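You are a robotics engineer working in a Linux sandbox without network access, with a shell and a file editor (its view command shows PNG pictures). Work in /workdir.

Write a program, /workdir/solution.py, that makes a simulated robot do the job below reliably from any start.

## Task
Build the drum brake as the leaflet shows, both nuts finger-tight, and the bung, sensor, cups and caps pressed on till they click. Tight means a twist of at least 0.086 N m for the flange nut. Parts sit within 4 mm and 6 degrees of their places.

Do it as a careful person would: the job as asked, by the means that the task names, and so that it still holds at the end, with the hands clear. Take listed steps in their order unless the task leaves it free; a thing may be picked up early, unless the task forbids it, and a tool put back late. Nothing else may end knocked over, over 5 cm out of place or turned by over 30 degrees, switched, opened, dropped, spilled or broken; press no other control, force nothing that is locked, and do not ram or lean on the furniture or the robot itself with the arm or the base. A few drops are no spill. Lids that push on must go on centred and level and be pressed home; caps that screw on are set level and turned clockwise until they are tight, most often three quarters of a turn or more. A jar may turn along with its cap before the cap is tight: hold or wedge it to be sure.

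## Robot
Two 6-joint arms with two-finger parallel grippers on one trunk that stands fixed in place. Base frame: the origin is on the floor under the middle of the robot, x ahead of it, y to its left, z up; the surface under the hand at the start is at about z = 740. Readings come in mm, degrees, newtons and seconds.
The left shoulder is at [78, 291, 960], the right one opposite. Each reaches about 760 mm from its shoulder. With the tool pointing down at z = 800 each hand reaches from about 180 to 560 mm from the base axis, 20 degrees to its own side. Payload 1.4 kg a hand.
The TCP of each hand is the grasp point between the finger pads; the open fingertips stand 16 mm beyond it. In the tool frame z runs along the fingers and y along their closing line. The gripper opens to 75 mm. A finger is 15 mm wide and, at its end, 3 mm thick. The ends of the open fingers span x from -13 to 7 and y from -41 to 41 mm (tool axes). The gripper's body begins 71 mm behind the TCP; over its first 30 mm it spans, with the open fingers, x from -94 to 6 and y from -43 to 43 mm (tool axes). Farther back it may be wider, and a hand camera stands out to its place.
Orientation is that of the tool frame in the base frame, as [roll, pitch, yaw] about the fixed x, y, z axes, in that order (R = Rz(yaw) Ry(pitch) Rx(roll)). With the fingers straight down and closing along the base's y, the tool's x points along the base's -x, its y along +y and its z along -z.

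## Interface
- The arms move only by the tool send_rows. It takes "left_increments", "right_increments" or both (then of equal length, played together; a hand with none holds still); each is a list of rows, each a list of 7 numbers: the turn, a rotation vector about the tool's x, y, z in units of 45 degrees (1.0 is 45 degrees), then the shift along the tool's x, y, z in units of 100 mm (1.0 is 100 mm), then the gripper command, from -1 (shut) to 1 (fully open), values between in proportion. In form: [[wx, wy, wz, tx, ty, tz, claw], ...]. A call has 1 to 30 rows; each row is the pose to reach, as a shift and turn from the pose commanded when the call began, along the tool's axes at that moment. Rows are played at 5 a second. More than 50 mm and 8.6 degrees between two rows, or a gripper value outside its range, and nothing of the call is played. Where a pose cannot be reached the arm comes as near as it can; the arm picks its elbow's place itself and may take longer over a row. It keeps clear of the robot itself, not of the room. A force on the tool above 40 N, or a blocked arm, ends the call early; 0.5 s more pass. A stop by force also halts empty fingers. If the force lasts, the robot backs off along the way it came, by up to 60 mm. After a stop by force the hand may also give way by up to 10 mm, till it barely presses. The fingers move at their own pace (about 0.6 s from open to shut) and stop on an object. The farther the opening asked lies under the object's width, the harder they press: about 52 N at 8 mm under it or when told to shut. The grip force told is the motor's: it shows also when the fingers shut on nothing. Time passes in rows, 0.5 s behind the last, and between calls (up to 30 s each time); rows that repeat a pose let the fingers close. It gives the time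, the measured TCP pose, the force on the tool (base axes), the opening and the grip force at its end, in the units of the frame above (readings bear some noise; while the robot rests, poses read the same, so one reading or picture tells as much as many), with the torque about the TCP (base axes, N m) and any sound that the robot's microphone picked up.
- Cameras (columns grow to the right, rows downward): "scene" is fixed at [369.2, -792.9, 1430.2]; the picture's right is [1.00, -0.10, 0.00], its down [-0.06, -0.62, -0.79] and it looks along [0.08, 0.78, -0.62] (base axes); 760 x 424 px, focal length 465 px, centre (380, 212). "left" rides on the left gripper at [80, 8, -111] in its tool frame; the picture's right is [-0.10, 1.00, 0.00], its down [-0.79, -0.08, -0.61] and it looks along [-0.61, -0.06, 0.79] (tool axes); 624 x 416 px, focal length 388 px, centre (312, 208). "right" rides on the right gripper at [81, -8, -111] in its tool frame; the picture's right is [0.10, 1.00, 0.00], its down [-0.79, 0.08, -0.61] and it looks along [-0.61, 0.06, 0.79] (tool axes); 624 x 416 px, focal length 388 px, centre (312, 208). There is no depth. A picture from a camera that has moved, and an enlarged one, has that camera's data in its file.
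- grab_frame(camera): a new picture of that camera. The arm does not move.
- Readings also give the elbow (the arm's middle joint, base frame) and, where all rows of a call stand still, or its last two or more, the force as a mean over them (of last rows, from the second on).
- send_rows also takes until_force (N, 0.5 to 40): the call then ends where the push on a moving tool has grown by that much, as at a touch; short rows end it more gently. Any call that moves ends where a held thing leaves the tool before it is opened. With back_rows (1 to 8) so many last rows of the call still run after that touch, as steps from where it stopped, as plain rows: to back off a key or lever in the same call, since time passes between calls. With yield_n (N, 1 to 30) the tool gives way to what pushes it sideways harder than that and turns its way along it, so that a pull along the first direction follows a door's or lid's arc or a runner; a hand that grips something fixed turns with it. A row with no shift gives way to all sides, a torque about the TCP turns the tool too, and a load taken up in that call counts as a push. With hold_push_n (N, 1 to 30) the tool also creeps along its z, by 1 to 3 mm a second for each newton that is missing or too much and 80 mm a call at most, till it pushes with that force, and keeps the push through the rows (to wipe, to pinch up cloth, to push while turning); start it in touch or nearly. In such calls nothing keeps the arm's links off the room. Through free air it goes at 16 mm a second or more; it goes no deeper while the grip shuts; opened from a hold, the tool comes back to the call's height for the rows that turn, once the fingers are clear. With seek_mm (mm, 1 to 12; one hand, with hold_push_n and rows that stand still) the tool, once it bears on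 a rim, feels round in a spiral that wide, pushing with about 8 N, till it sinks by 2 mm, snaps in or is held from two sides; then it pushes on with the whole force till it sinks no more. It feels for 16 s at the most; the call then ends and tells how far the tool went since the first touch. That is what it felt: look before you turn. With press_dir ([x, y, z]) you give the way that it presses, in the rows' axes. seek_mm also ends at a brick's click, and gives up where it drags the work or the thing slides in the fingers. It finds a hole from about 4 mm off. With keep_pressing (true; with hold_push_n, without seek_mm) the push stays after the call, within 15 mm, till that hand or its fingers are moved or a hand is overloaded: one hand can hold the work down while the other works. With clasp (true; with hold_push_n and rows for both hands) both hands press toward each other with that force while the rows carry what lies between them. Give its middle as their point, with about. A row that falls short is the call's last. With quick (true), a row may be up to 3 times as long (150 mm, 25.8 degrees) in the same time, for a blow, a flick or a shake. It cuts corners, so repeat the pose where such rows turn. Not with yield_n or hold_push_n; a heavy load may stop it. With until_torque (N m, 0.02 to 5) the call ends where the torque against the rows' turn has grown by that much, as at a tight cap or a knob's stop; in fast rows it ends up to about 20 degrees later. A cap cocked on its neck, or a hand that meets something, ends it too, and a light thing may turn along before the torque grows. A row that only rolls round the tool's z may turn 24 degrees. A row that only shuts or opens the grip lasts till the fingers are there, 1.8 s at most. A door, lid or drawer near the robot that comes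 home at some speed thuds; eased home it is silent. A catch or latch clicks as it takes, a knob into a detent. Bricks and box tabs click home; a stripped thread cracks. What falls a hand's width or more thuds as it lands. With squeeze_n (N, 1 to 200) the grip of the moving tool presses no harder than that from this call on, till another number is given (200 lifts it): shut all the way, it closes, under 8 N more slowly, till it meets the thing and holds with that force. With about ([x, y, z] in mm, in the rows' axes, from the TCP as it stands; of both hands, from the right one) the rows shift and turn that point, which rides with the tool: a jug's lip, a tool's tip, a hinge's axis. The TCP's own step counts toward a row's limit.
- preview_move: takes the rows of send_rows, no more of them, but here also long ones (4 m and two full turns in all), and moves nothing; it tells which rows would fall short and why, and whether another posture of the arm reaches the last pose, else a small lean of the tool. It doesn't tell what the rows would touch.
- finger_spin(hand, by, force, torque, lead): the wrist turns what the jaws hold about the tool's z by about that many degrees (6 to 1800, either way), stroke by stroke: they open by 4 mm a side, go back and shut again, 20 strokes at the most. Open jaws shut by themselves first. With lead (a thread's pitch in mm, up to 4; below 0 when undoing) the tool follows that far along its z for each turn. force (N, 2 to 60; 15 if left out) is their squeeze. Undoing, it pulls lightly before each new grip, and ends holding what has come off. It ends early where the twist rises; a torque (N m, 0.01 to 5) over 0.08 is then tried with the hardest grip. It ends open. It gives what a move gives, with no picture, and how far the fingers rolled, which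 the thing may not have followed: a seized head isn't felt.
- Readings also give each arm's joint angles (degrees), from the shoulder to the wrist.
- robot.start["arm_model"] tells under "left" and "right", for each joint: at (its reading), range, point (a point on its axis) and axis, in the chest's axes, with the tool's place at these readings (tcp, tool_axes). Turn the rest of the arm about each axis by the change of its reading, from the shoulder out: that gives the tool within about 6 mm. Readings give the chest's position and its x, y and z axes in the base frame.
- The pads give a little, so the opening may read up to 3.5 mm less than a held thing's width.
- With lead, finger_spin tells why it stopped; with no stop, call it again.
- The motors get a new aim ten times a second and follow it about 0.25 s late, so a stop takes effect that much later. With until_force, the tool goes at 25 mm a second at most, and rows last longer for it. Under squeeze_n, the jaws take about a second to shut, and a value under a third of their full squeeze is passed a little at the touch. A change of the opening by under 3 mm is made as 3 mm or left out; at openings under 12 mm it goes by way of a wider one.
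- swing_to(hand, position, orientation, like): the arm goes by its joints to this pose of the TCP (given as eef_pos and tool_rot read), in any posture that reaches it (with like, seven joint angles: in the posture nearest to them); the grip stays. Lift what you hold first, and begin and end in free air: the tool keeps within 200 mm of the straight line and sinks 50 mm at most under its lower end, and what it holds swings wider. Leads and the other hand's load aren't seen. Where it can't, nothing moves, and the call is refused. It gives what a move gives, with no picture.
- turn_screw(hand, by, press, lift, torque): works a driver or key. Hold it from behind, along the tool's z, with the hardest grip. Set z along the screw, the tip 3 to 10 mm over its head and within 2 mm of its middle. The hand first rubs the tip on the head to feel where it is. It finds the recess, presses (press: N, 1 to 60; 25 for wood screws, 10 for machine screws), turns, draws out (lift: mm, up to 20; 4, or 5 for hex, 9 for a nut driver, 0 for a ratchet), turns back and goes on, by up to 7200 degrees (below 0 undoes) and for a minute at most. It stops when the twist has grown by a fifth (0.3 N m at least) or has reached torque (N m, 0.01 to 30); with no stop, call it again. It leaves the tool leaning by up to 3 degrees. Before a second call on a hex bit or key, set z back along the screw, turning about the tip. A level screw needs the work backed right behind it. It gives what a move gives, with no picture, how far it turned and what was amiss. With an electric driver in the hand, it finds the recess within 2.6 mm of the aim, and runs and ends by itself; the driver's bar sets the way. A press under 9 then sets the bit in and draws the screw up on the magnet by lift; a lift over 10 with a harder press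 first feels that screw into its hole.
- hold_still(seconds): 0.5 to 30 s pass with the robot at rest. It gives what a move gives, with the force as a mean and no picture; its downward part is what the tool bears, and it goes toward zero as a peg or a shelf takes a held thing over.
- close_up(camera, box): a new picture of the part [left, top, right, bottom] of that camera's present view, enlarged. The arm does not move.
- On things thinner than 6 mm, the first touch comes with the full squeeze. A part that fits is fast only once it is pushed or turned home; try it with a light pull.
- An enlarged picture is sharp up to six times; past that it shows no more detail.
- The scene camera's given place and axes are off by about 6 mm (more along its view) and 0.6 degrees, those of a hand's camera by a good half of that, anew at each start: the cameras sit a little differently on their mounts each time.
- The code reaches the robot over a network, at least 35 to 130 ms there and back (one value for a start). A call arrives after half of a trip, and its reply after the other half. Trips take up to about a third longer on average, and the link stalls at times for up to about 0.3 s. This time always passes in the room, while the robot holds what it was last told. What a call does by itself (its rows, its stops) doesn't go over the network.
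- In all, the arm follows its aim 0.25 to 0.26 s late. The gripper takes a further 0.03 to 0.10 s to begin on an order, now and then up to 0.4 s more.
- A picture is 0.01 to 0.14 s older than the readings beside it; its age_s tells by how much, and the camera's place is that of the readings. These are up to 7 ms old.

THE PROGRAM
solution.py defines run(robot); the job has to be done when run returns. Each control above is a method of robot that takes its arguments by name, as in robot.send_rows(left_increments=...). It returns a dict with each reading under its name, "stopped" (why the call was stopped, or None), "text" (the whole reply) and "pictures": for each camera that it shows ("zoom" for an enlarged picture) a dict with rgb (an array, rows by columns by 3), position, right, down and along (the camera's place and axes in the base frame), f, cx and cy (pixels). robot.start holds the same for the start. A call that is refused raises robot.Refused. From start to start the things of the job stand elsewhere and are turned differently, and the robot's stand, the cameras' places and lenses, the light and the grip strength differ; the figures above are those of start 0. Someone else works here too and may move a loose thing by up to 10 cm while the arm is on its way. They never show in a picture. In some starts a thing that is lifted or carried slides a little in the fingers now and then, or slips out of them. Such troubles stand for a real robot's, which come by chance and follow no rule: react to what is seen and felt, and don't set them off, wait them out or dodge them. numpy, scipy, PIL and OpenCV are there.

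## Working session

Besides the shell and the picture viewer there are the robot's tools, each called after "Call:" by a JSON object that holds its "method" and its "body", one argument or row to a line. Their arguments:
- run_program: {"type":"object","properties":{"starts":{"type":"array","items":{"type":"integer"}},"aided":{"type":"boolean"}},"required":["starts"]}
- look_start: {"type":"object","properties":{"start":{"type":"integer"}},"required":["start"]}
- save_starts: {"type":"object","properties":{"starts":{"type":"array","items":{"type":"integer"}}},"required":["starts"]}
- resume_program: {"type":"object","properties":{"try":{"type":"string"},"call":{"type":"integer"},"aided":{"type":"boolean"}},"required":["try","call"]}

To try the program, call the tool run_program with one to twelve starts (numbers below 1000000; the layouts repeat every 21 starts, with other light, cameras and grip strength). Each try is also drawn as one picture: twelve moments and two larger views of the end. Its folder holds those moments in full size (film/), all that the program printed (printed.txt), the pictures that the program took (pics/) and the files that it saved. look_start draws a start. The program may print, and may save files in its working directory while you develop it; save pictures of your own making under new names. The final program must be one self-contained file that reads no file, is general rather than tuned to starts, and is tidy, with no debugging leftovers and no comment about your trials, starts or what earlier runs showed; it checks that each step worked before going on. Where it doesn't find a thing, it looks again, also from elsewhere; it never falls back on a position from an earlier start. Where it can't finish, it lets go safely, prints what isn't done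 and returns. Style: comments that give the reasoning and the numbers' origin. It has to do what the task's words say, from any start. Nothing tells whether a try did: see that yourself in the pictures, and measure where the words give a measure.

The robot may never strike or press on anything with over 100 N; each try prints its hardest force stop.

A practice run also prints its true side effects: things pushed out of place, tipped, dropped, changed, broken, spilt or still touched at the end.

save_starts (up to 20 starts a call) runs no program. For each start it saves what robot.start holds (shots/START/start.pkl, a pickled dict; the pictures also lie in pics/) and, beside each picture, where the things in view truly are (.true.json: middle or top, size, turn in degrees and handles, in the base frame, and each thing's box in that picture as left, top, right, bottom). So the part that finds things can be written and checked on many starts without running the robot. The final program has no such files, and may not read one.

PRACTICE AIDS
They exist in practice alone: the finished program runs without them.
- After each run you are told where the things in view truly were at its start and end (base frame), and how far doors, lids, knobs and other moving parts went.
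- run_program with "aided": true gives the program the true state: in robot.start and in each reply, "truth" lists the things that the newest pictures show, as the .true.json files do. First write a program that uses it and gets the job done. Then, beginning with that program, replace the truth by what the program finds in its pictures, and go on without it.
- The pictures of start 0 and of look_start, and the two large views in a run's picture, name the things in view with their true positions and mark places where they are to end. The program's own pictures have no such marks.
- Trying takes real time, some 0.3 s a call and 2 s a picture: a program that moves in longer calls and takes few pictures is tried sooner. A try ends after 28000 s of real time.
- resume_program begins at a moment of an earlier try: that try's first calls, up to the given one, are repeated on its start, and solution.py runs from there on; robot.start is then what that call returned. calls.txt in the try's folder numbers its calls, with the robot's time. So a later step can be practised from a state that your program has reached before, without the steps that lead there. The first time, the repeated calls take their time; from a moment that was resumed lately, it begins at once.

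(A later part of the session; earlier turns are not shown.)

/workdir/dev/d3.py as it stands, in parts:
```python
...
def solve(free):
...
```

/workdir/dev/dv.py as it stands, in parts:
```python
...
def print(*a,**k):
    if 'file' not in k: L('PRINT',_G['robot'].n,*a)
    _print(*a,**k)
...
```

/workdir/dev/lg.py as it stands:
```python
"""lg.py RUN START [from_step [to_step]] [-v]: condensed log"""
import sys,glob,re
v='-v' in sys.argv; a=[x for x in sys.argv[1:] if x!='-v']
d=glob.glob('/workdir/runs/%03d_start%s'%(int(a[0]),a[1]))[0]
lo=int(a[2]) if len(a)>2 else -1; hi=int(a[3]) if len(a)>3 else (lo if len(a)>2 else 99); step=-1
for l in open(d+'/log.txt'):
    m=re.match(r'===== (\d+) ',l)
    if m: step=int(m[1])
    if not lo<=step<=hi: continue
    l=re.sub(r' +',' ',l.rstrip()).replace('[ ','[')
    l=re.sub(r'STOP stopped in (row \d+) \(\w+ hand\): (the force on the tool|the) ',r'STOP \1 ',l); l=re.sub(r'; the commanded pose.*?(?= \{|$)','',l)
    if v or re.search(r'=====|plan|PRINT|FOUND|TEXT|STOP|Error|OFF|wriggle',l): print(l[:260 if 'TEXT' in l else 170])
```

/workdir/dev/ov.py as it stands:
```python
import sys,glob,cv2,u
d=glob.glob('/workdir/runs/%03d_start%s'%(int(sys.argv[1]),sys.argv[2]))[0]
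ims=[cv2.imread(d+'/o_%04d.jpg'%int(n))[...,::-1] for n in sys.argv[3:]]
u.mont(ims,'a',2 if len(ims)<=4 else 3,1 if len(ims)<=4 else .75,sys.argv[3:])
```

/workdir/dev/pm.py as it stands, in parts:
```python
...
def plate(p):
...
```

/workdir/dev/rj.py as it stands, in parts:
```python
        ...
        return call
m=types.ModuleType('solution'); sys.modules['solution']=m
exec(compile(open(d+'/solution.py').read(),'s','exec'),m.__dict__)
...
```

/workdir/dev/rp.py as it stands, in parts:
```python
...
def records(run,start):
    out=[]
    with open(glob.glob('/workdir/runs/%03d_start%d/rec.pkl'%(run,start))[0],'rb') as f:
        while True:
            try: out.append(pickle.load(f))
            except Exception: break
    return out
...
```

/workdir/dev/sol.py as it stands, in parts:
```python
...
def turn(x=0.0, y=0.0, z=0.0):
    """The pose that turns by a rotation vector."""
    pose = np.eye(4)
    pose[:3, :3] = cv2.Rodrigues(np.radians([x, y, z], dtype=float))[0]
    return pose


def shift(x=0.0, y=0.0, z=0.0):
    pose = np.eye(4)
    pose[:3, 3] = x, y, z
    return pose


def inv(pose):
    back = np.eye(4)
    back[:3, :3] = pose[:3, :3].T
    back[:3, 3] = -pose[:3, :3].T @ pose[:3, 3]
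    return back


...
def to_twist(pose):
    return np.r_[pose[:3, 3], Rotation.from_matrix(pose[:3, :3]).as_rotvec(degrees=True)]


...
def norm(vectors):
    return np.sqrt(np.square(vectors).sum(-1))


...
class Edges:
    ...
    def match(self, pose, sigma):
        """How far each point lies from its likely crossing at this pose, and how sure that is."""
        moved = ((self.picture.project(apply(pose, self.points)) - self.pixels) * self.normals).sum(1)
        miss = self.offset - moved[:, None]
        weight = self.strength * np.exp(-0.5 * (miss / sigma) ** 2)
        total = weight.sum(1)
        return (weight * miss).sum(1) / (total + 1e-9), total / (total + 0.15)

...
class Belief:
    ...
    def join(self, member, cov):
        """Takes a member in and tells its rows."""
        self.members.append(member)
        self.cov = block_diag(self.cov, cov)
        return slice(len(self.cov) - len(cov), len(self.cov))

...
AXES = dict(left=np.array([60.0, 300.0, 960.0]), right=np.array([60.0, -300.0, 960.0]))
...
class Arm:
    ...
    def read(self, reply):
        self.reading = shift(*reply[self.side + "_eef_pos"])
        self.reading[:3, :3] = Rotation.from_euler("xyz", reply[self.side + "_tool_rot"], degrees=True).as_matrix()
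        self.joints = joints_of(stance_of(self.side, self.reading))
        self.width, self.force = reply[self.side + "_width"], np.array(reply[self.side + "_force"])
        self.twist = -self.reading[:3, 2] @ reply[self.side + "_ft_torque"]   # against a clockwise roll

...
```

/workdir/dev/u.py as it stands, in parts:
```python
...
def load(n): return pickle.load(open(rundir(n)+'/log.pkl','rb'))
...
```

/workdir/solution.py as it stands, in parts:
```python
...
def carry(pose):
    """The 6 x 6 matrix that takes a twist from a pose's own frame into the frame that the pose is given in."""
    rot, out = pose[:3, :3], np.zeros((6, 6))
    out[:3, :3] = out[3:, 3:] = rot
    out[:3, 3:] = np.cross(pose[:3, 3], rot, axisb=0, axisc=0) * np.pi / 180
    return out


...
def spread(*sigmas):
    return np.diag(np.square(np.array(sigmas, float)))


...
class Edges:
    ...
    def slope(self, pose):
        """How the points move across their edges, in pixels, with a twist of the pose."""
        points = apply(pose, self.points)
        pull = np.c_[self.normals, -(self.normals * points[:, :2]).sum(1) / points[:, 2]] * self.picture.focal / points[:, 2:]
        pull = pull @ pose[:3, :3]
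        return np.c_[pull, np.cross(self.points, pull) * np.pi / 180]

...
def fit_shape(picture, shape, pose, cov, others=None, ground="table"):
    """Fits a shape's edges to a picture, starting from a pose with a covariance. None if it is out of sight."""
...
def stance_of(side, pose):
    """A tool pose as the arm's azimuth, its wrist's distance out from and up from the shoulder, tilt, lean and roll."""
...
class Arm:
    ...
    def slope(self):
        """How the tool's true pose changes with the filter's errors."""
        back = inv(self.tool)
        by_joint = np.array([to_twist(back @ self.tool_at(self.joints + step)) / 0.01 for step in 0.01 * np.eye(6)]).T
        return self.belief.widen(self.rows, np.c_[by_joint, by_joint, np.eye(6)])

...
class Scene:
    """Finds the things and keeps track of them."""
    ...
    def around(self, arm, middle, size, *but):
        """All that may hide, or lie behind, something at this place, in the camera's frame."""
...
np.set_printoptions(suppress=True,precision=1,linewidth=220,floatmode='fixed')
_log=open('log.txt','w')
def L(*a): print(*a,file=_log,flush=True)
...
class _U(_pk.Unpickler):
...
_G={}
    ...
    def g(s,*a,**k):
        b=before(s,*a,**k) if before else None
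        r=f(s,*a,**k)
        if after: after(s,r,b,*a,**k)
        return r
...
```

View /workdir/v/a.png

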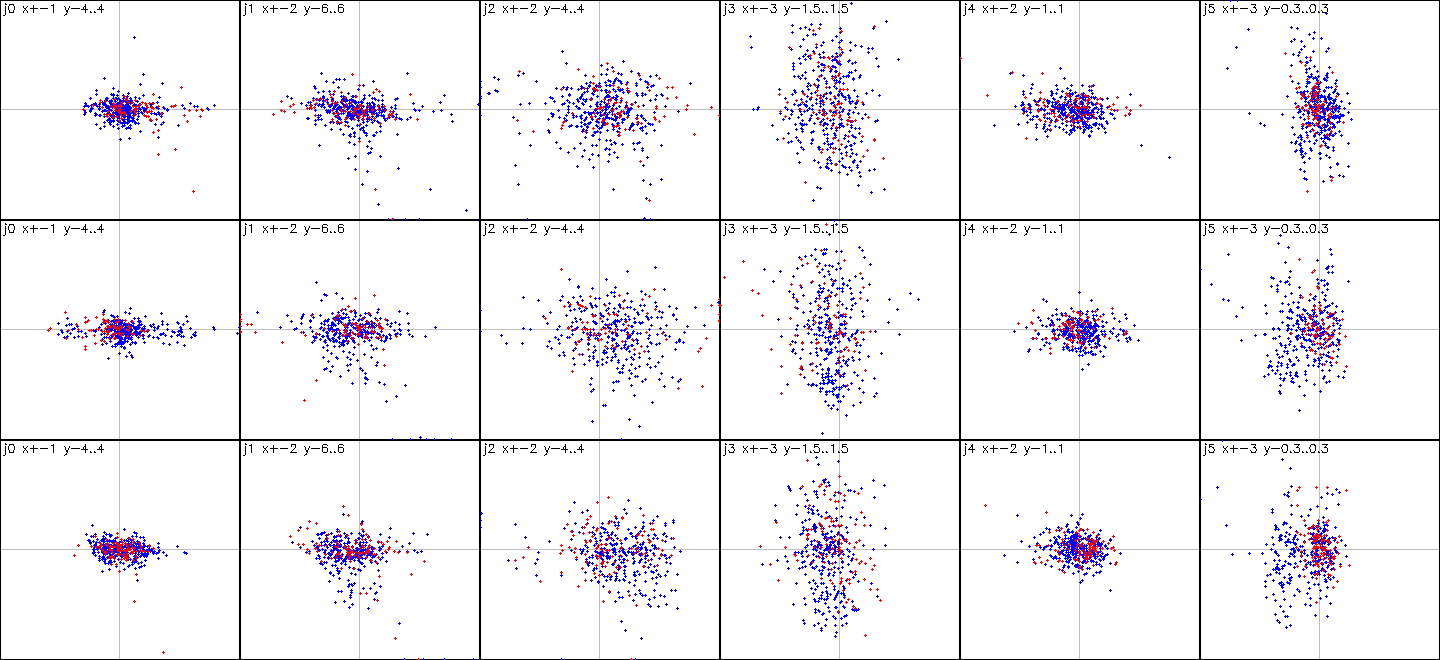

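```bash
cd /workdir/dev; cat > j3.py <<'E'
from rp import *
A=pickle.load(open('/tmp/A.pkl','rb'))
for name,sel in (('small',lambda m:0.2<norm((m['c']-m['c0'])[:3,3])<6 and len(m['rows'])<4),('mid',lambda m:6<norm((m['c']-m['c0'])[:3,3])<50 and len(m['rows'])<6 and not m['opts']),('slow',lambda m:m['opts']==['until_force']),('wriggle',lambda m:len(m['rows'])in(6,9) and not m['opts'] and norm((m['c']-m['c0'])[:3,3])<16),('long',lambda m:norm((m['c']-m['c0'])[:3,3])>60),('still',lambda m:norm((m['c']-m['c0'])[:3,3])<.01 and len(m['rows'])==1)):
    M=[m for m in A if sel(m) and abs(m['f'][2])<4.5 and abs(m['f0'][2])<4.5 and m['stretch']<505 and 'until_torque' not in m['opts'] and 'quick' not in m['opts']]
    print(name,len(M))
    pred=np.zeros((len(M),6)); E=np.array([m['e'] for m in M]); E0=np.array([m['e0'] for m in M]); DC=np.array([m['dc'] for m in M])
    for j,s in enumerate((.3,.5,.5,.7,.7,.7)):
        X=np.c_[E0[:,j],np.tanh(DC[:,j]/s),np.ones(len(M))]; w=np.linalg.lstsq(X,E[:,j],rcond=None)[0]; pred[:,j]=X@w
        print('  j%d'%j,w,'sd e %.2f  e-e0 %.2f  res %.2f'%(E[:,j].std(),(E-E0)[:,j].std(),(E-pred)[:,j].std()))
    C=lambda D:np.array([(turn(z=-m['q'][0])[:3,:3]@(m['Jq']@d)[:3]) for m,d in zip(M,D)])
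    r=lambda D:np.sqrt((C(D)**2).mean(0))
    print('  cart rms (radial,tang,z): abs',r(E),'mean',C(E).mean(0),'keep',r(E-E0),'model',r(E-pred))
E
python3 j3.py
```

```text
small 91
  j0 [ 0.94  0.08 -0.01] sd e 0.21  e-e0 0.07  res 0.06
  j1 [ 0.86  0.22 -0.09] sd e 0.51  e-e0 0.20  res 0.15
  j2 [0.84 0.12 0.03] sd e 0.84  e-e0 0.41  res 0.39
  j3 [0.82 0.27 0.01] sd e 0.54  e-e0 0.32  res 0.27
  j4 [ 0.88  0.26 -0.  ] sd e 0.42  e-e0 0.14  res 0.11
  j5 [0.91 0.48 0.01] sd e 0.31  e-e0 0.15  res 0.08
  cart rms (radial,tang,z): abs [2.27 2.03 2.3 ] mean [ 0.71 -0.36  0.85] keep [1.   0.57 1.38] model [0.94 0.45 0.98]
mid 320
  j0 [ 0.91  0.06 -0.  ] sd e 0.23  e-e0 0.10  res 0.09
  j1 [ 0.84  0.21 -0.18] sd e 0.61  e-e0 0.34  res 0.27
  j2 [0.84 0.06 0.01] sd e 0.91  e-e0 0.51  res 0.48
  j3 [0.78 0.19 0.04] sd e 0.69  e-e0 0.46  res 0.40
  j4 [ 0.91  0.17 -0.01] sd e 0.41  e-e0 0.17  res 0.16
  j5 [0.8  0.21 0.01] sd e 0.35  e-e0 0.17  res 0.14
  cart rms (radial,tang,z): abs [1.93 1.93 2.91] mean [ 0.69 -0.07  1.4 ] keep [1.2  0.75 2.62] model [1.03 0.7  1.18]
slow 119
  j0 [0.82 0.07 0.01] sd e 0.20  e-e0 0.10  res 0.08
  j1 [ 0.76  0.13 -0.13] sd e 0.50  e-e0 0.24  res 0.20
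  j2 [ 0.72 -0.03  0.12] sd e 0.75  e-e0 0.43  res 0.34
  j3 [ 0.77 -0.05 -0.23] sd e 0.58  e-e0 0.31  res 0.27
  j4 [0.93 0.08 0.01] sd e 0.40  e-e0 0.10  res 0.09
  j5 [0.8  0.29 0.  ] sd e 0.32  e-e0 0.15  res 0.11
  cart rms (radial,tang,z): abs [2.08 1.9  2.02] mean [ 0.9  -0.2  -0.22] keep [0.86 0.72 1.19] model [0.85 0.57 0.99]
wriggle 92
  j0 [ 0.82  0.03 -0.01] sd e 0.18  e-e0 0.08  res 0.06
  j1 [ 0.84 -0.05  0.07] sd e 0.57  e-e0 0.26  res 0.24
  j2 [ 0.87 -0.05  0.06] sd e 1.01  e-e0 0.47  res 0.45
  j3 [ 0.94 -0.11 -0.07] sd e 0.83  e-e0 0.41  res 0.40
  j4 [ 0.81  0.19 -0.01] sd e 0.39  e-e0 0.18  res 0.15
  j5 [0.75 0.09 0.  ] sd e 0.32  e-e0 0.17  res 0.15
  cart rms (radial,tang,z): abs [2.84 1.75 1.92] mean [ 0.96 -0.3   0.3 ] keep [0.96 0.61 1.81] model [0.98 0.57 1.44]
long 244
  j0 [0.56 0.06 0.04] sd e 0.23  e-e0 0.23  res 0.20
  j1 [0.44 0.02 0.09] sd e 0.58  e-e0 0.61  res 0.50
  j2 [ 0.37 -0.09  0.11] sd e 0.84  e-e0 0.98  res 0.76
  j3 [ 0.48  0.1  -0.21] sd e 0.65  e-e0 0.68  res 0.57
  j4 [ 0.43  0.29 -0.07] sd e 0.38  e-e0 0.43  res 0.28
  j5 [ 0.54  0.27 -0.07] sd e 0.39  e-e0 0.41  res 0.27
  cart rms (radial,tang,z): abs [1.87 1.65 1.88] mean [ 0.14  0.17 -0.22] keep [2.27 1.56 3.36] model [1.69 1.39 1.79]
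still 357
  j0 [ 0.9  0.  -0. ] sd e 0.15  e-e0 0.07  res 0.07
  j1 [ 0.88  0.   -0.04] sd e 0.39  e-e0 0.19  res 0.18
  j2 [0.86 0.   0.04] sd e 0.68  e-e0 0.42  res 0.41
  j3 [ 0.67  0.   -0.08] sd e 0.49  e-e0 0.39  res 0.35
  j4 [0.8 0.  0. ] sd e 0.27  e-e0 0.15  res 0.14
  j5 [ 0.65  0.   -0.06] sd e 0.43  e-e0 0.29  res 0.21
  cart rms (radial,tang,z): abs [1.41 1.34 1.67] mean [0.16 0.04 0.29] keep [1.06 0.54 0.86] model [0.9  0.52 0.79]
```

```bash
cd /workdir/dev; cat > j4.py <<'E'
from rp import *
np.set_printoptions(precision=1)
M=pickle.load(open('/tmp/j_30_0.pkl','rb'))
for m in M:
    if 586<=m['n']<=600: print(m['n'],len(m['rows']),'lag',(m['c']-m['r'])[:3,3],to_twist(inv(m['r'])@m['c'])[3:],'moved',(m['r']-m['r0'])[:3,3],'f',m['f'],m['stopped'] and 'STOP')
# lifts after release
for st in (0,5,9):
    M=pickle.load(open('/tmp/j_30_%d.pkl'%st,'rb')); out=[]
    for i,m in enumerate(M):
        d=(m['c']-m['c0'])[:3,3]
        if abs(d[2]-45)<1.5 and norm(d[:2])<1.5 and not m['load']:
            out.append('%s %.1f(lag %.1f>%.1f, op %.1f)'%((M[i-2]['load'] or '?')[:5],norm((m['r']-m['r0'])[:2,3]),norm((m['c0']-m['r0'])[:2,3]),norm((m['c']-m['r'])[:2,3]),norm((M[i-1]['r']-M[i-1]['r0'])[:2,3])))
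    print(st,'; '.join(out))
E
python3 j4.py
```

```text
586 29 lag [-1.2  0.4 -2.1] [-0.5 -0.5 -0.1] moved [-42.1 194.7  54.9] f [-1.4  0.   0.5] None
588 2 lag [ 0.4  1.3 -2.8] [-0.2 -0.6 -0.2] moved [  3.    2.5 -14.1] f [-0.7 -0.1  0.4] None
590 9 lag [-1.3 -0.5 -3.8] [-0.4 -0.   0. ] moved [ 5.6 -3.8 -5.5] f [-5.2 -1.7  1.6] None
592 3 lag [0. 0. 0.] [0. 0. 0.] moved [-0.5  1.7  2.9] f [4.5 0.6 0. ] STOP
593 6 lag [  0.1  -2.5 -14.2] [-0.2  1.  -0.1] moved [-1.2 -2.  -6.9] f [-0.5 -2.1 17.6] None
595 6 lag [-0.4 -2.2 -8.1] [-0.2  0.7  0.4] moved [ -0.8  -0.3 -20.5] f [-3.4 -1.2 10.1] None
597 2 lag [-0.6 -2.7 -2.2] [-0.2  0.6  0.4] moved [0.2 0.5 1.7] f [-3.6 -1.3  1.6] None
599 1 lag [-0.6 -2.6 -2.2] [-0.1  0.5  0.4] moved [ 0.  -0.1  0. ] f [-3.5  0.   0.8] None
600 4 lag [1.3 0.4 2.5] [ 0.4 -0.7 -0. ] moved [-4.2 -4.1 40.5] f [ 1.4  1.1 -1.1] None
0 senso 1.3(lag 0.8>0.8, op 0.8); senso 1.1(lag 1.3>0.4, op 0.1); bung 0.9(lag 1.6>1.6, op 0.1); ancho 1.0(lag 0.5>1.0, op 2.0); leadi 2.7(lag 2.4>0.4, op 3.0); trail 5.1(lag 5.7>2.0, op 0.2); cover 0.6(lag 1.1>0.9, op 0.9); flang 1.2(lag 2.0>1.7, op 8.4); flang 0.1(lag 0.8>0.8, op 0.8); flang 1.7(lag 1.3>0.2, op 2.6); hold- 1.0(lag 1.2>1.0, op 1.2); hold- 2.2(lag 1.3>3.3, op 1.5); sprin 0.7(lag 0.1>0.9, op 0.1); sprin 0.6(lag 5.5>5.7, op 0.5); sprin 0.1(lag 1.4>1.4, op 0.7); pawl 1.1(lag 1.4>2.1, op 1.4); pawl 1.2(lag 4.6>3.2, op 0.1); handb 0.4(lag 1.2>1.7, op 1.2); handb 1.2(lag 5.7>5.9, op 3.0); strut 0.9(lag 2.4>1.7, op 1.1); red s 0.9(lag 1.3>0.6, op 1.3); red s 0.9(lag 2.9>3.7, op 1.1); blue  0.9(lag 0.7>1.5, op 0.7); blue  0.3(lag 4.6>4.6, op 0.5); pivot 1.8(lag 4.1>3.0, op 0.5); pivot 1.4(lag 4.4>3.4, op 0.4)
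5 senso 3.2(lag 2.4>1.2, op 0.5); bung 0.5(lag 0.9>0.3, op 0.5); ancho 1.1(lag 1.7>0.7, op 0.4); wheel 2.2(lag 1.9>1.6, op 3.9); leadi 3.2(lag 2.9>0.6, op 1.0); trail 1.7(lag 1.4>1.0, op 3.0); cover 0.2(lag 0.2>0.2, op 0.2); flang 1.1(lag 1.1>0.6, op 4.7); flang 2.6(lag 3.0>0.9, op 6.4); hold- 1.0(lag 0.1>0.8, op 0.1); hold- 1.2(lag 1.8>0.4, op 0.4); hold- 1.7(lag 1.1>2.0, op 0.4); sprin 0.4(lag 0.1>0.3, op 0.1); sprin 2.8(lag 4.6>5.6, op 0.6); sprin 0.5(lag 2.7>3.0, op 0.4); pawl 4.1(lag 4.2>4.0, op 0.0); handb 1.5(lag 1.3>1.8, op 1.3); handb 4.0(lag 2.4>3.0, op 1.1); strut 0.6(lag 1.0>0.9, op 0.3); red s 1.3(lag 1.7>2.2, op 1.7); red s 2.6(lag 2.6>5.1, op 0.7); blue  4.8(lag 4.4>2.6, op 1.3); pivot 1.9(lag 3.5>5.0, op 0.3); pivot 0.5(lag 2.7>3.0, op 0.4)
9 senso 1.3(lag 2.2>0.9, op 0.4); bung 0.4(lag 0.8>0.2, op 0.1); ancho 0.8(lag 0.9>0.7, op 0.1); wheel 6.3(lag 6.1>1.4, op 1.0); leadi 1.2(lag 1.4>1.2, op 1.0); trail 2.3(lag 1.9>1.4, op 2.0); cover 0.4(lag 0.4>0.4, op 0.9); flang 1.3(lag 2.2>1.2, op 5.6); flang 1.6(lag 1.5>0.9, op 0.2); hold- 0.1(lag 0.2>0.2, op 0.2); hold- 0.6(lag 2.7>2.4, op 0.1); hold- 0.9(lag 0.9>0.9, op 0.1); sprin 1.8(lag 0.1>1.6, op 0.1); sprin 0.8(lag 1.9>1.3, op 0.1); sprin 1.2(lag 2.6>1.3, op 1.9); pawl 1.3(lag 0.8>1.3, op 0.8); pawl 1.2(lag 1.5>0.2, op 0.5); handb 0.0(lag 2.1>2.2, op 2.1); handb 1.9(lag 1.3>2.4, op 1.1); strut 1.3(lag 3.8>2.5, op 0.1); red s 2.1(lag 1.7>0.6, op 1.7); blue  0.7(lag 0.8>1.0, op 0.2); pivot 0.2(lag 0.7>0.9, op 0.8)
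```

```bash
cd /workdir/dev; python3 ov.py 30 0 153 156 159 601; python3 - <<'E'
import re,collections,numpy as np
Q=collections.defaultdict(list)
for st in (0,5,9):
    L=open('/workdir/runs/030_start%d/log.txt'%st).read().split('\n'); state=None
    for i,l in enumerate(L):
        m=re.match(r'\d+ +glide \w by \[(.*?)\]',l)
        if m:
            v=[float(x) for x in m[1].split()]; state='lift' if abs(v[2]-45)<.1 else 'held' if abs(v[2]-40)<3 and v[2]>0 else None
        elif re.match(r'\d+ ',l): state=None
        m=re.match(r' +see (.{3,10}?) q(\S+)',l)
        if m and state and not m[1].startswith('backing'): Q[state,m[1]].append(m[2][2:])
for k in sorted(Q): print(k,' '.join(sorted(Q[k])))
E
```

```text
('held', 'anchor blo') 77 80 83
('held', 'blue sprin') 74 81 81 82
('held', 'bung') 68 74 78
('held', 'cover plat') 80 81 82
('held', 'flange nut') 65 66 66 67 68 69 69 69
('held', 'handbrake ') 67 73 75 79 81 82
('held', 'hold-down ') 62 63 68 72 74 75 75 76 76
('held', 'leading sh') 74 76 80
('held', 'pawl') 57 71 72 74 77
('held', 'pivot cap') 71 74 76 77 79 81
('held', 'red spring') 54 64 65 73 77 82
('held', 'sensor') 69 72 76 77
('held', 'spring cup') 69 72 73 73 74 74 75 75 76
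('held', 'strut') 73 74 78
('held', 'trailing s') 36 67 72
('held', 'wheel cyli') 76 78 79
('lift', 'anchor blo') 75 80 80
('lift', 'blue sprin') 60 62 69 75
('lift', 'bung') 79 80 80
('lift', 'cover plat') 73 83 83
('lift', 'flange nut') 70
('lift', 'handbrake ') 74 76 77 77 79 79
('lift', 'hold-down ') 23 70 70 71 71 71 72 73 75
('lift', 'leading sh') 80 82 83
('lift', 'pawl') 68 73 73 74 75
('lift', 'pivot cap') 63 65 67 67 73 76
('lift', 'red spring') 61 69 70 72 78 79
('lift', 'sensor') 67 71 73 74
('lift', 'spring cup') 68 70 70 72 74 75 76 76 79
('lift', 'strut') 76 77 77
('lift', 'trailing s') 78 79 80
('lift', 'wheel cyli') 77 79 80
```

View /workdir/v/a.png

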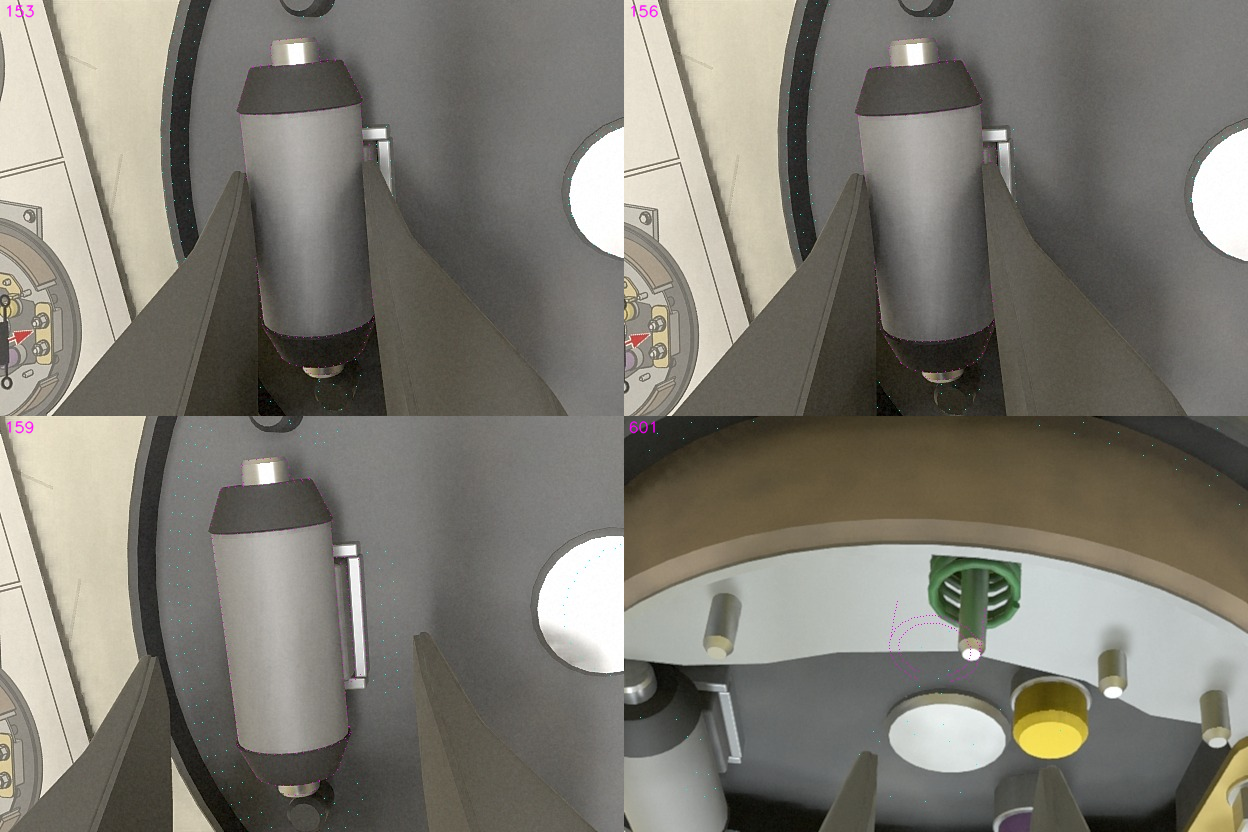

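```bash
cd /workdir/dev; cat > j5.py <<'E'
from rp import *
np.set_printoptions(precision=1)
for st in (0,5,9):
    R=records(30,st); D=[]
    def rd(r,side):
        P=shift(*r[side+'_eef_pos']); P[:3,:3]=Rotation.from_euler('xyz',r[side+'_tool_rot'],degrees=True).as_matrix(); return P
    mount={}
    def cam(p):
        C=shift(*p['position']); C[:3,:3]=Rotation.from_matrix(np.c_[p['right'],p['down'],p['along']]).as_matrix(); return C
    for s in AXES: mount[s]=inv(rd(R[0][2],s))@cam(R[0][2]['pictures'][s])
    last=R[0][2]
    for i,(n,k,r) in enumerate(R):
        if n in('grab_frame','close_up'):
            s=k['camera']; p=next(iter(r['pictures'].values())); d=to_twist(inv(rd(last,s))@cam(p)@inv(mount[s]))
            D.append((norm(d[:3]),norm(d[3:])))
            if norm(d[:3])>1.2 or (st==0 and i in(159,601)): print(st,i,n,d,'age',p.get('age_s'),'dt %.2f'%(r.get('time_s',0)-last['time_s']),'rows',len(lk[s+'_increments']) if s+'_increments' in lk else None)
        elif 'left_eef_pos' in r: last=r; lk=k
    print(st,np.percentile(D,[50,90,99],axis=0).T.round(2).tolist())
print(R[601][2].keys(), [r for n,k,r in R if n=='close_up'][0]['text'])
E
python3 j5.py | head -60
```

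```text
0 47 grab_frame [ 1.6  0.1  0.7 -0.   0.2  0.1] age 0.022 dt -151.70 rows 6
0 67 close_up [ 0.5  0.6  1.  -0.   0.1  0. ] age 0.043 dt -193.10 rows 8
0 98 grab_frame [ 1.  -0.1  1.1 -0.   0.1 -0. ] age 0.031 dt -237.70 rows 21
0 137 close_up [ 1.2  0.5  0.  -0.1  0.  -0. ] age 0.028 dt -298.10 rows 1
0 159 close_up [ 0.6  1.1  1.  -0.3 -0.1 -0.1] age 0.028 dt -328.00 rows 3
0 163 close_up [ 1.1 -0.2  1.  -0.  -0.   0. ] age 0.029 dt -336.60 rows 1
0 193 grab_frame [ 1.1 -0.1  1.4  0.1  0.1 -0. ] age 0.027 dt -383.70 rows 12
0 265 close_up [-0.1 -0.7 -2.   0.1 -0.2 -0. ] age 0.025 dt -499.80 rows 13
0 306 close_up [ 0.6 -0.3 -1.1 -0.  -0.1  0.1] age 0.045 dt -592.30 rows 13
0 321 close_up [ 1.3  0.6 -0.  -0.1 -0.1 -0. ] age 0.024 dt -633.40 rows 2
0 330 close_up [ 1.   0.3 -0.7  0.  -0.  -0.1] age 0.037 dt -641.80 rows 2
0 356 close_up [ 0.7  0.9  0.3  0.   0.  -0. ] age 0.051 dt -685.90 rows 7
0 533 close_up [ 0.6  1.1 -0.2  0.  -0.1 -0. ] age 0.039 dt -947.00 rows 1
0 601 close_up [ 0.  -0.2 -1.5  0.1 -0.1 -0.1] age 0.033 dt -1074.10 rows 4
0 671 close_up [ 1.5 -0.2  0.6 -0.   0.1  0.1] age 0.032 dt -1213.50 rows 24
0 684 grab_frame [ 1.2  0.2  0.9  0.1  0.1 -0. ] age 0.041 dt -1230.60 rows 25
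0 715 close_up [ 0.9  0.3  1.  -0.1 -0.   0.1] age 0.042 dt -1279.60 rows 1
0 906 grab_frame [1.1 0.4 0.3 0.  0.1 0. ] age 0.049 dt -1604.80 rows 18
0 [[0.59, 1.1, 1.69], [0.07, 0.13, 0.26]]
5 57 close_up [ 0.9  0.9  0.7 -0.1  0.   0.1] age 0.026 dt -182.60 rows 22
5 67 grab_frame [ 0.4  0.7  1.  -0.1  0.1  0.1] age 0.05 dt -195.70 rows 15
5 89 grab_frame [ 0.8  0.4  0.9 -0.1  0.   0.1] age 0.047 dt -230.60 rows 25
5 104 close_up [ 1.   1.2  0.5 -0.1  0.1 -0. ] age 0.023 dt -251.60 rows 1
5 110 grab_frame [ 0.9  0.7  0.6 -0.1  0.1  0. ] age 0.049 dt -261.50 rows 20
5 112 close_up [ 1.3  0.6  1.3 -0.1  0.1  0. ] age 0.038 dt -263.30 rows 2
5 122 close_up [ 0.4  1.3 -0.3 -0.2 -0.   0. ] age 0.05 dt -277.10 rows 4
5 156 grab_frame [ 0.2  0.4  1.5 -0.1  0.   0. ] age 0.032 dt -334.30 rows 2
5 211 close_up [ 1.   0.3  0.7 -0.1  0.   0. ] age 0.033 dt -419.90 rows 22
5 213 close_up [ 0.8  0.1  1.1 -0.   0.1  0. ] age 0.039 dt -421.70 rows 1
5 221 close_up [ 1.1  1.1 -0.  -0.2  0.1  0. ] age 0.026 dt -434.30 rows 2
5 223 close_up [ 1.   0.8  0.1 -0.2  0.1  0. ] age 0.029 dt -439.50 rows 9
5 230 close_up [ 1.   0.7 -0.1 -0.2  0.1  0.1] age 0.025 dt -447.80 rows 4
5 331 close_up [ 0.9  0.7  0.6 -0.1  0.   0.1] age 0.038 dt -636.60 rows 2
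5 383 close_up [ 1.5 -0.3  1.2 -0.   0.3  0. ] age 0.04 dt -710.00 rows 5
5 408 close_up [ 0.4  1.2  0.6 -0.1  0.1  0. ] age 0.05 dt -749.30 rows 5
5 458 close_up [ 1.2  0.2  1.  -0.   0.2  0.1] age 0.023 dt -826.20 rows 5
5 475 close_up [ 1.   0.5  0.6 -0.   0.1  0.1] age 0.034 dt -854.30 rows 5
5 480 close_up [ 0.8  0.8  0.5 -0.1  0.1  0.1] age 0.02 dt -862.30 rows 5
5 485 close_up [ 1.   0.8  0.2 -0.1  0.   0. ] age 0.028 dt -870.20 rows 5
5 490 close_up [ 0.9  0.9  0.2 -0.1  0.1 -0. ] age 0.048 dt -878.20 rows 5
5 510 close_up [ 1.1  0.1  1.3 -0.1  0.2  0. ] age 0.027 dt -909.30 rows 5
5 517 close_up [ 1.3  0.   0.3 -0.1  0.2  0. ] age 0.022 dt -919.70 rows 1
5 542 close_up [ 0.2  1.5  0.1 -0.1 -0.   0.1] age 0.021 dt -979.40 rows 1
5 552 close_up [ 1.   0.7  0.2 -0.2  0.1  0.1] age 0.046 dt -994.90 rows 9
5 559 close_up [ 0.8  1.   0.4 -0.1  0.1  0.1] age 0.023 dt -1002.80 rows 3
5 563 close_up [1.1 0.  1.1 0.1 0.1 0. ] age 0.041 dt -1017.40 rows 18
5 578 close_up [ 1.4  0.1  1.6 -0.2  0.2  0.2] age 0.05 dt -1038.20 rows 2
5 661 close_up [ 0.6 -0.6  1.2 -0.   0.1  0.1] age 0.04 dt -1182.20 rows 1
5 669 close_up [ 0.   0.8  1.  -0.1  0.   0. ] age 0.026 dt -1195.70 rows 2
5 705 grab_frame [ 0.7 -0.4  1.2  0.   0.2 -0. ] age 0.032 dt -1262.40 rows 16
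5 820 close_up [ 1.   0.7  1.3 -0.1  0.   0.1] age 0.048 dt -1464.90 rows 2
5 846 close_up [ 0.3  0.4  1.1 -0.2  0.2  0.1] age 0.036 dt -1497.90 rows 4
5 [[0.69, 1.26, 1.87], [0.1, 0.18, 0.25]]
9 102 grab_frame [ 1.  -0.7  0.4 -0.   0.   0. ] age 0.039 dt -263.30 rows 19
9 118 close_up [ 1.1 -0.3  0.6 -0.1  0.   0.1] age 0.018 dt -283.70 rows 1
9 143 close_up [-0.7 -1.   0.3 -0.   0.1 -0. ] age 0.04 dt -319.40 rows 6
9 324 close_up [ 0.8 -1.   0.2 -0.   0.   0.1] age 0.039 dt -624.20 rows 1
9 326 close_up [ 1.  -0.8 -0.9 -0.1  0.1  0. ] age 0.027 dt -626.50 rows 4
9 350 close_up [ 1.2 -0.6  0.1 -0.   0.   0.1] age 0.046 dt -660.90 rows 8
9 451 close_up [ 1.2 -0.4  0.4  0.  -0.   0. ] age 0.045 dt -816.00 rows 5
```

```bash
cd /workdir/dev; python3 lg.py 30 0 3 -v | cut -c1-130 | sed -n 10,34p;  python3 lg.py 30 0 4 -v | cut -c1-130 | head -14; python3 - <<'E'
from rp import *
np.set_printoptions(precision=2)
import sys,types
m=types.ModuleType('solution'); sys.modules['solution']=m
exec(compile(open('/workdir/runs/030_start0/solution.py').read().replace("open('log.txt','w')","open('/dev/null','w')"),'s','exec'),m.__dict__); m._G['robot']=None
for f in sorted(glob.glob('/workdir/runs/030_start0/ck_*.pkl')):
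    job,step=m._U(open(f,'rb')).load(); print(step,job.scene.plate.pose[:3,3],*['%s %s'%(a.offset,a.play[:0]) for a in job.scene.arms])
E
```

```text
141 glide l by [0.0 0.0 40.0] miss [-1.6 2.1 -6.0] 1.1 f[-0.2 -0.3 -4.0] w25.1
 see wheel cyli q0.79 moved [0.1 -0.8 -0.6 1.1 -0.1 -0.4]
143 travel l by [152.9 -266.5 16.8] miss [-4.4 3.4 -3.9] 2.0 f[-0.3 1.2 -1.7] w25.1
 see backing pl q0.76 moved [-5.0 2.2 -4.1 -0.1 1.2 -0.0]
 see wheel cyli q0.75 moved [1.4 -0.3 -3.7 -0.2 -1.1 -0.1]
 OFF [0.7 1.9 19.9 1.4 -1.0 0.0]
145 glide l by [-0.0 -1.0 -9.9] miss [1.6 -0.5 3.3] 0.7 f[-4.9 1.3 3.4] w25.1
 see backing pl q0.53 moved [5.8 -3.7 2.7 -0.3 -1.5 -0.0]
 see wheel cyli q0.72
 OFF [-3.7 2.6 8.5 -0.7 1.0 0.0]
147 wriggle l by [3.0 -3.1 -7.6] miss [5.0 -2.7 4.9] 1.8 f[0.3 1.1 5.1] w25.1
 see backing pl q0.49 moved [4.8 -2.2 2.3 -0.2 -1.2 0.0]
 see wheel cyli q0.74
 OFF [1.2 -1.5 2.2 -1.0 -0.2 -0.1]
149 glide l by [-1.0 0.9 -0.2] miss [2.4 -1.4 1.8] 1.0 f[2.4 0.4 3.6] w25.1 {'until_force': 12}
150 wriggle l by [-2.4 1.4 -5.8] miss [3.7 -1.7 5.3] 0.9 f[1.8 0.8 6.9] w25.1
 see backing pl q0.44 moved [2.7 -0.4 0.7 -0.1 -0.6 -0.2]
 see wheel cyli q0.75
 OFF [1.6 -1.5 1.8 -0.6 -0.4 0.2]
152 wriggle l by [-1.3 1.2 -3.8] miss [1.1 -1.5 3.0] 1.1 f[-2.0 2.4 6.6] w25.1
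 see backing pl q0.62 moved [0.9 -1.3 1.2 -0.3 -0.3 -0.0]
 see wheel cyli q0.75
 OFF [0.8 -0.7 -0.5 -0.3 -0.4 0.1]
154 send l [613.8 32.6 809.1] r106 tw-0.00 f[-0.5 2.2 4.5] w25.1
155 send l [615.1 32.3 811.0] r106 tw-0.00 f[2.5 -0.4 1.6] w25.1
===== 4 leading shoe
plan leading shoe [577.0 172.1 740.0] -11 0 left cost 1.3 lean 16 w6 in 0 out 8 (array([15.8, 2.8, 9.7]), array([13.9, 7.8, 29.0])
160 travel l by [-52.6 163.4 -16.4] miss [-1.7 -1.6 0.1] 0.7 f[1.2 0.3 1.2] w27.0
 see leading sh q0.82 moved [0.9 4.0 1.6 0.0 -0.2 0.5]
162 glide l by [8.1 5.3 -31.7] miss [0.5 0.9 0.0] 0.1 f[2.2 -0.2 0.4] w27.0
 see leading sh q0.79 moved [1.0 -0.6 2.2 -0.1 -0.2 -0.0]
164 glide l by [0.3 -1.4 -16.4] miss [-0.1 0.6 -0.5] 0.1 f[-4.3 0.8 0.3] w27.0 {'until_force': 9.0}
165 send l [562.4 203.9 779.4] r6 tw-0.03 f[-2.9 0.8 0.4] w6.1
166 glide l by [1.7 7.8 2.0] miss [-0.7 -1.4 -1.2] 0.2 f[-2.3 1.1 -1.7] w6.1
167 glide l by [0.7 1.4 39.2] miss [-2.6 0.1 -3.7] 0.4 f[0.4 -0.1 -4.2] w6.1
 see leading sh q0.74 moved [0.4 0.9 -0.5 -0.3 0.1 1.9]
169 travel l by [-35.9 -84.1 33.8] miss [-3.0 1.6 -1.7] 1.1 f[-2.5 0.9 -2.8] w5.7
 see backing pl q0.73 moved [1.8 0.4 0.9 -0.1 -0.2 0.3]
 see leading sh q0.78 moved [-1.7 0.3 -3.0 0.2 1.8 0.1]
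0 [543.7  34.1 768.1] [-0.3  0.9 -1.4 -1.8 -0.1  3.0] [] [ 0.0  0.3 -0.6 -1.5 -1.1  0.1] []
1 [542.7  35.0 767.8] [-0.0  0.5 -0.2 -2.3  0.2  2.9] [] [ 0.1  0.3 -0.5 -1.5 -1.1  0.1] []
2 [542.9  34.9 767.8] [-0.2  0.8 -0.4 -2.3  0.0  2.7] [] [ 0.1  0.3 -0.5 -1.5 -1.1  0.1] []
3 [543.7  33.7 768.0] [-0.2  0.8 -0.3 -2.6 -0.1  2.9] [] [-0.0  0.3 -0.6 -1.5 -1.1  0.1] []
4 [543.6  33.5 768.0] [-0.3  0.5 -0.9 -2.3 -0.4  3.2] [] [-0.0  0.3 -0.6 -1.5 -1.1  0.1] []
5 [543.5  33.3 767.9] [-0.3  0.7 -0.7 -2.5 -0.3  2.7] [] [-0.0  0.3 -0.5 -1.5 -1.1  0.1] []
6 [544.1  34.7 768.0] [-0.1  0.7 -0.6 -2.5 -0.3  2.7] [] [-0.1  0.3 -0.1 -1.8 -1.1  0.5] []
7 [543.9  34.4 768.1] [-0.1  0.7 -0.5 -2.5 -0.2  2.7] [] [-0.1  0.3  0.0 -1.8 -1.1  0.5] []
8 [544.9  35.2 768.1] [ 0.0  0.4  0.0 -2.8 -0.2  3.1] [] [-0.1  0.5 -0.5 -1.6 -1.1  0.6] []
9 [544.9  35.1 768.0] [ 0.1  0.5  0.1 -2.9 -0.2  3.4] [] [-0.3  0.6 -0.3 -1.8 -1.4  0.5] []
10 [544.9  35.2 768.0] [ 0.0  0.3  0.0 -2.6  0.0  3.2] [] [-0.1  0.7 -0.6 -1.4 -1.4  1.1] []
11 [544.9  35.3 768.0] [ 0.0  0.3  0.0 -2.6  0.0  3.3] [] [ 0.0  0.1 -0.1 -1.7 -1.3  0.8] []
12 [544.9  35.4 767.9] [ 0.1  0.4  0.0 -2.7 -0.2  3.3] [] [-0.0  0.3 -0.0 -1.9 -1.1  0.9] []
13 [544.9  35.4 767.9] [ 0.1  0.4  0.0 -2.7 -0.2  3.4] [] [-0.2  0.0  0.4 -2.5 -0.8  1.0] []
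14 [544.9  35.4 767.8] [-0.0  0.5 -0.2 -2.5 -0.2  3.1] [] [-0.2  0.0  0.5 -2.6 -0.8  1.0] []
15 [544.9  35.4 767.8] [-0.1  0.4 -0.3 -2.2  0.1  2.9] [] [-0.2 -0.1  0.6 -2.5 -1.0  1.0] []
16 [544.9  35.3 768.0] [-0.0  0.5 -0.4 -2.2 -0.4  2.9] [] [-0.2 -0.1  0.7 -2.5 -1.0  1.0] []
17 [544.9  35.3 768.1] [ 0.1  0.4 -0.4 -2.3 -0.2  2.7] [] [-0.1 -0.0  0.9 -2.7 -1.0  1.1] []
18 [544.9  35.3 768.0] [ 0.1  0.5 -0.3 -2.4 -0.0  2.9] [] [-0.2 -0.2  0.8 -2.9 -1.0  1.4] []
19 [544.9  35.4 767.9] [ 0.1  0.5 -0.4 -2.3 -0.2  2.9] [] [-0.2 -0.2  0.8 -2.9 -1.0  1.4] []
20 [544.9  35.4 767.8] [ 0.1  0.5 -0.4 -2.2 -0.1  2.6] [] [-0.2 -0.2  0.8 -2.9 -1.0  1.4] []
```

```bash
cd /workdir/dev; cat > rk.py <<'E'
"""wide-prior plate fits through a replay: total joint errors"""
import sys,os,glob,pickle,types,tempfile,numpy as np,cv2
np.set_printoptions(suppress=True,precision=1,linewidth=200)
run,start,upto=map(int,sys.argv[1:4]); d=glob.glob('/workdir/runs/%03d_start%d'%(run,start))[0]
f=open(d+'/rec.pkl','rb')
class Done(BaseException): pass
def nxt():
    try: n,k,r=pickle.load(f)
    except EOFError: raise Done
    if r.get('pictures'): r['pictures']={k:dict(p,rgb=cv2.imdecode(np.frombuffer(p['rgb'],np.uint8),1)) for k,p in r['pictures'].items()}
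    return n,k,r
os.chdir(tempfile.mkdtemp())
class Rb:
    start=nxt()[2]
    class Refused(Exception): pass
    def __getattr__(s,name):
        def call(**k):
            if m._G['robot'].n>upto: raise Done
            n,_,r=nxt(); assert n==name,(n,name); return r
        return call
m=types.ModuleType('solution'); sys.modules['solution']=m
exec(compile(open(d+'/solution.py').read(),'s','exec'),m.__dict__)
out=[]; g=m.Scene.measure
def meas(s,arm,pic,thing,*a,**k):
    if thing is s.plate:
        pose=m.inv(arm.camera)@thing.place; sl=(-m.carry(m.inv(thing.place)@arm.tool)@arm.slope())[:,arm.rows][:,:6]
        C=m.spread(.2,.3,.4,1.5,1.,.5); cov=sl@C@sl.T+m.spread(.2,.2,.2,.1,.1,.1)
        fit=m.fit_shape(pic,thing.kind.shape,pose,cov,s.around(arm,thing.middle,150,thing))
        if fit: e=arm.offset+arm.play+C@sl.T@np.linalg.solve(cov,m.to_twist(m.inv(pose)@fit.pose)); b=arm.offset+arm.play
    q=g(s,arm,pic,thing,*a,**k)
    if thing is s.plate and fit: out.append(dict(n=m._G['robot'].n,side=arm.side,e=e,b=b,after=arm.offset+arm.play,q=q,qw=fit.quality,len=fit.length,f=arm.force,st=m.stance_of(arm.side,arm.reading),j=arm.joints,load=arm.load and arm.load.kind.name))
    return q
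m.Scene.measure=meas
try: m.run(Rb())
except Done: pass
pickle.dump(out,open('/tmp/k_%d_%d.pkl'%(run,start),'wb'))
E
(python3 rk.py 30 0 2000; python3 rk.py 30 9 2000) & python3 rk.py 30 5 2000; wait; python3 - <<'E'
import pickle,numpy as np
np.set_printoptions(suppress=True,precision=1,linewidth=200,floatmode='fixed')
for st in (0,5,9):
    K=pickle.load(open('/tmp/k_30_%d.pkl'%st,'rb')); print(st,len(K))
    for k in K:
        if (k['qw']>k['q']+.12 and k['qw']>.5) or st==0 and (143<k['n']<171 or 586<k['n']<602):
            d=k['e']-k['b']; e=k['e']
            print(' ',k['n'],k['side'][0],(k['load'] or '-')[:5],'q %.2f %.2f'%(k['q'],k['qw']),'L%d'%k['len'],'pitch %.1f side %.1f'%(e[1]+e[2]+e[3],e[4]),'d %.1f %.1f'%(d[1:4].sum(),d[4]),'st',k['st'][3:].round(),'f',k['f'])
E
```

```text
flange nut: it has slipped out of the fingers
trailing shoe: it isn't where it was seen
0 162
  144 l wheel q 0.76 0.77 L1683 pitch -3.9 side 0.5 d -1.4 1.0 st [ 14.0 -15.0 105.0] f [-0.3  1.2 -1.7]
  146 l wheel q 0.53 0.63 L1330 pitch -1.6 side 1.2 d 1.9 1.4 st [ 14.0 -17.0 106.0] f [-4.9  1.3  3.4]
  148 l wheel q 0.49 0.61 L1482 pitch -1.6 side 0.7 d 1.5 1.0 st [ 15.0 -17.0 106.0] f [0.3 1.1 5.1]
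  151 l wheel q 0.44 0.61 L1484 pitch -1.6 side 0.3 d 1.0 0.8 st [ 15.0 -17.0 106.0] f [1.8 0.8 6.9]
  153 l wheel q 0.62 0.60 L1445 pitch -1.9 side 0.2 d 0.3 0.7 st [ 15.0 -17.0 106.0] f [-2.0  2.4  6.6]
  156 l wheel q 0.47 0.61 L1463 pitch -1.7 side 0.3 d 0.7 0.6 st [ 15.0 -16.0 106.0] f [ 2.5 -0.4  1.6]
  159 l - q 0.08 0.53 L2070 pitch -1.1 side 0.5 d 1.6 0.8 st [ 14.0 -15.0 106.0] f [ 3.1 -0.4 -0.9]
  170 l leadi q 0.73 0.73 L1273 pitch -2.3 side -0.4 d 0.1 0.0 st [11.0  8.0 23.0] f [-2.5  0.9 -2.8]
  587 r hold- q 0.58 0.58 L2471 pitch -1.8 side -1.3 d -0.5 -0.3 st [ 9.0 22.0 62.0] f [-1.4  0.0  0.5]
  589 r hold- q 0.71 0.73 L1138 pitch -1.7 side -1.7 d -0.0 -0.7 st [ 9.0 22.0 62.0] f [-0.7 -0.1  0.4]
  591 r hold- q 0.64 0.60 L771 pitch -1.7 side -1.8 d 0.0 -0.5 st [ 9.0 25.0 63.0] f [-5.2 -1.7  1.6]
  594 r hold- q 0.36 0.37 L1146 pitch -2.5 side -0.8 d -0.9 0.4 st [10.0 27.0 62.0] f [-0.5 -2.1 17.6]
  596 r hold- q 0.61 0.59 L1212 pitch -2.0 side -1.1 d -0.2 0.2 st [ 9.0 24.0 62.0] f [-3.4 -1.2 10.1]
  598 r hold- q 0.62 0.64 L1661 pitch -1.9 side -1.2 d -0.0 -0.0 st [ 9.0 24.0 62.0] f [-3.6 -1.3  1.6]
  601 r - q 0.19 0.61 L1019 pitch -3.6 side -1.2 d -1.8 0.1 st [ 7.0 23.0 62.0] f [ 1.4  1.1 -1.1]
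  767 l strut q 0.38 0.64 L2064 pitch -2.1 side -0.4 d 0.9 -0.2 st [ 20.0   6.0 -63.0] f [ 1.6  0.1 -0.8]
5 173
9 179
  806 r red s q 0.61 0.74 L640 pitch -1.3 side 0.6 d -0.4 2.2 st [ 1.0 24.0 84.0] f [ 0.3 -0.3 -0.6]
```

```bash
cd /workdir/dev; cat > rm.py <<'E'
import sys,os,glob,pickle,types,tempfile,resource,time,numpy as np,cv2
run,start=30,5; d=glob.glob('/workdir/runs/%03d_start%d'%(run,start))[0]
f=open(d+'/rec.pkl','rb')
class Done(BaseException): pass
def nxt():
    n,k,r=pickle.load(f)
    if r.get('pictures'): r['pictures']={k:dict(p,rgb=cv2.imdecode(np.frombuffer(p['rgb'],np.uint8),1)) for k,p in r['pictures'].items()}
    return n,k,r
os.chdir(tempfile.mkdtemp())
class Rb:
    start=nxt()[2]
    class Refused(Exception): pass
    def __getattr__(s,name):
        def call(**k):
            if m._G['robot'].n>260: raise Done
            n,_,r=nxt(); return r
        return call
rss=lambda:resource.getrusage(0).ru_maxrss/1e3
m=types.ModuleType('solution'); sys.modules['solution']=m
exec(compile(open(d+'/solution.py').read(),'s','exec'),m.__dict__); print('import',rss())
T={}
def wrap(o,name):
    g=getattr(o,name)
    def h(*a,**k):
        b=rss(); t=time.process_time(); r=g(*a,**k); T[name]=T.get(name,0)+time.process_time()-t
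        if rss()>b+12: print(name,m._G['robot'].n,b,'->',rss(),getattr(a[2],'name','') if len(a)>2 else '')
        return r
    setattr(o,name,h)
for n in ('propose','fit_shape','first_hit','plan_move','outline_from'): wrap(m,n)
wrap(m.Edges,'agreement')
try: m.run(Rb())
except Done: pass
print(rss(),T,time.process_time())
E
python3 rm.py
```

```text
import 88.092
agreement 0 94.432 -> 152.804 
fit_shape 0 93.792 -> 152.804 
agreement 0 152.804 -> 184.832 
fit_shape 0 152.804 -> 184.832 
agreement 3 195.232 -> 207.904 
propose 3 189.088 -> 215.732 plate's round outline
propose 16 254.232 -> 269.592 anchor block
propose 16 272.152 -> 299.704 wheel cylinder
agreement 16 303.592 -> 323.06 
propose 16 299.704 -> 325.108 leading shoe
propose 16 325.108 -> 344.18 trailing shoe
propose 16 348.456 -> 360.632 pivot cap
propose 17 364.472 -> 405.62 flange nut
propose 18 405.62 -> 417.828 flange nut
propose 21 418.596 -> 451.664 flange nut
propose 25 453.712 -> 469.396 flange nut
agreement 29 495.58 -> 507.74 
propose 29 474.452 -> 507.74 flange nut
propose 32 509.672 -> 526.632 blue spring
propose 33 526.632 -> 558.132 flange nut
propose 38 564.276 -> 583.348 flange nut
600.624 {'first_hit': 7.84818608799992, 'agreement': 58.56403606399941, 'fit_shape': 36.60654287000011, 'outline_from': 0.8521403589999679, 'propose': 37.695721239000086, 'plan_move': 7.9835924570000145} 90.222061865
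```

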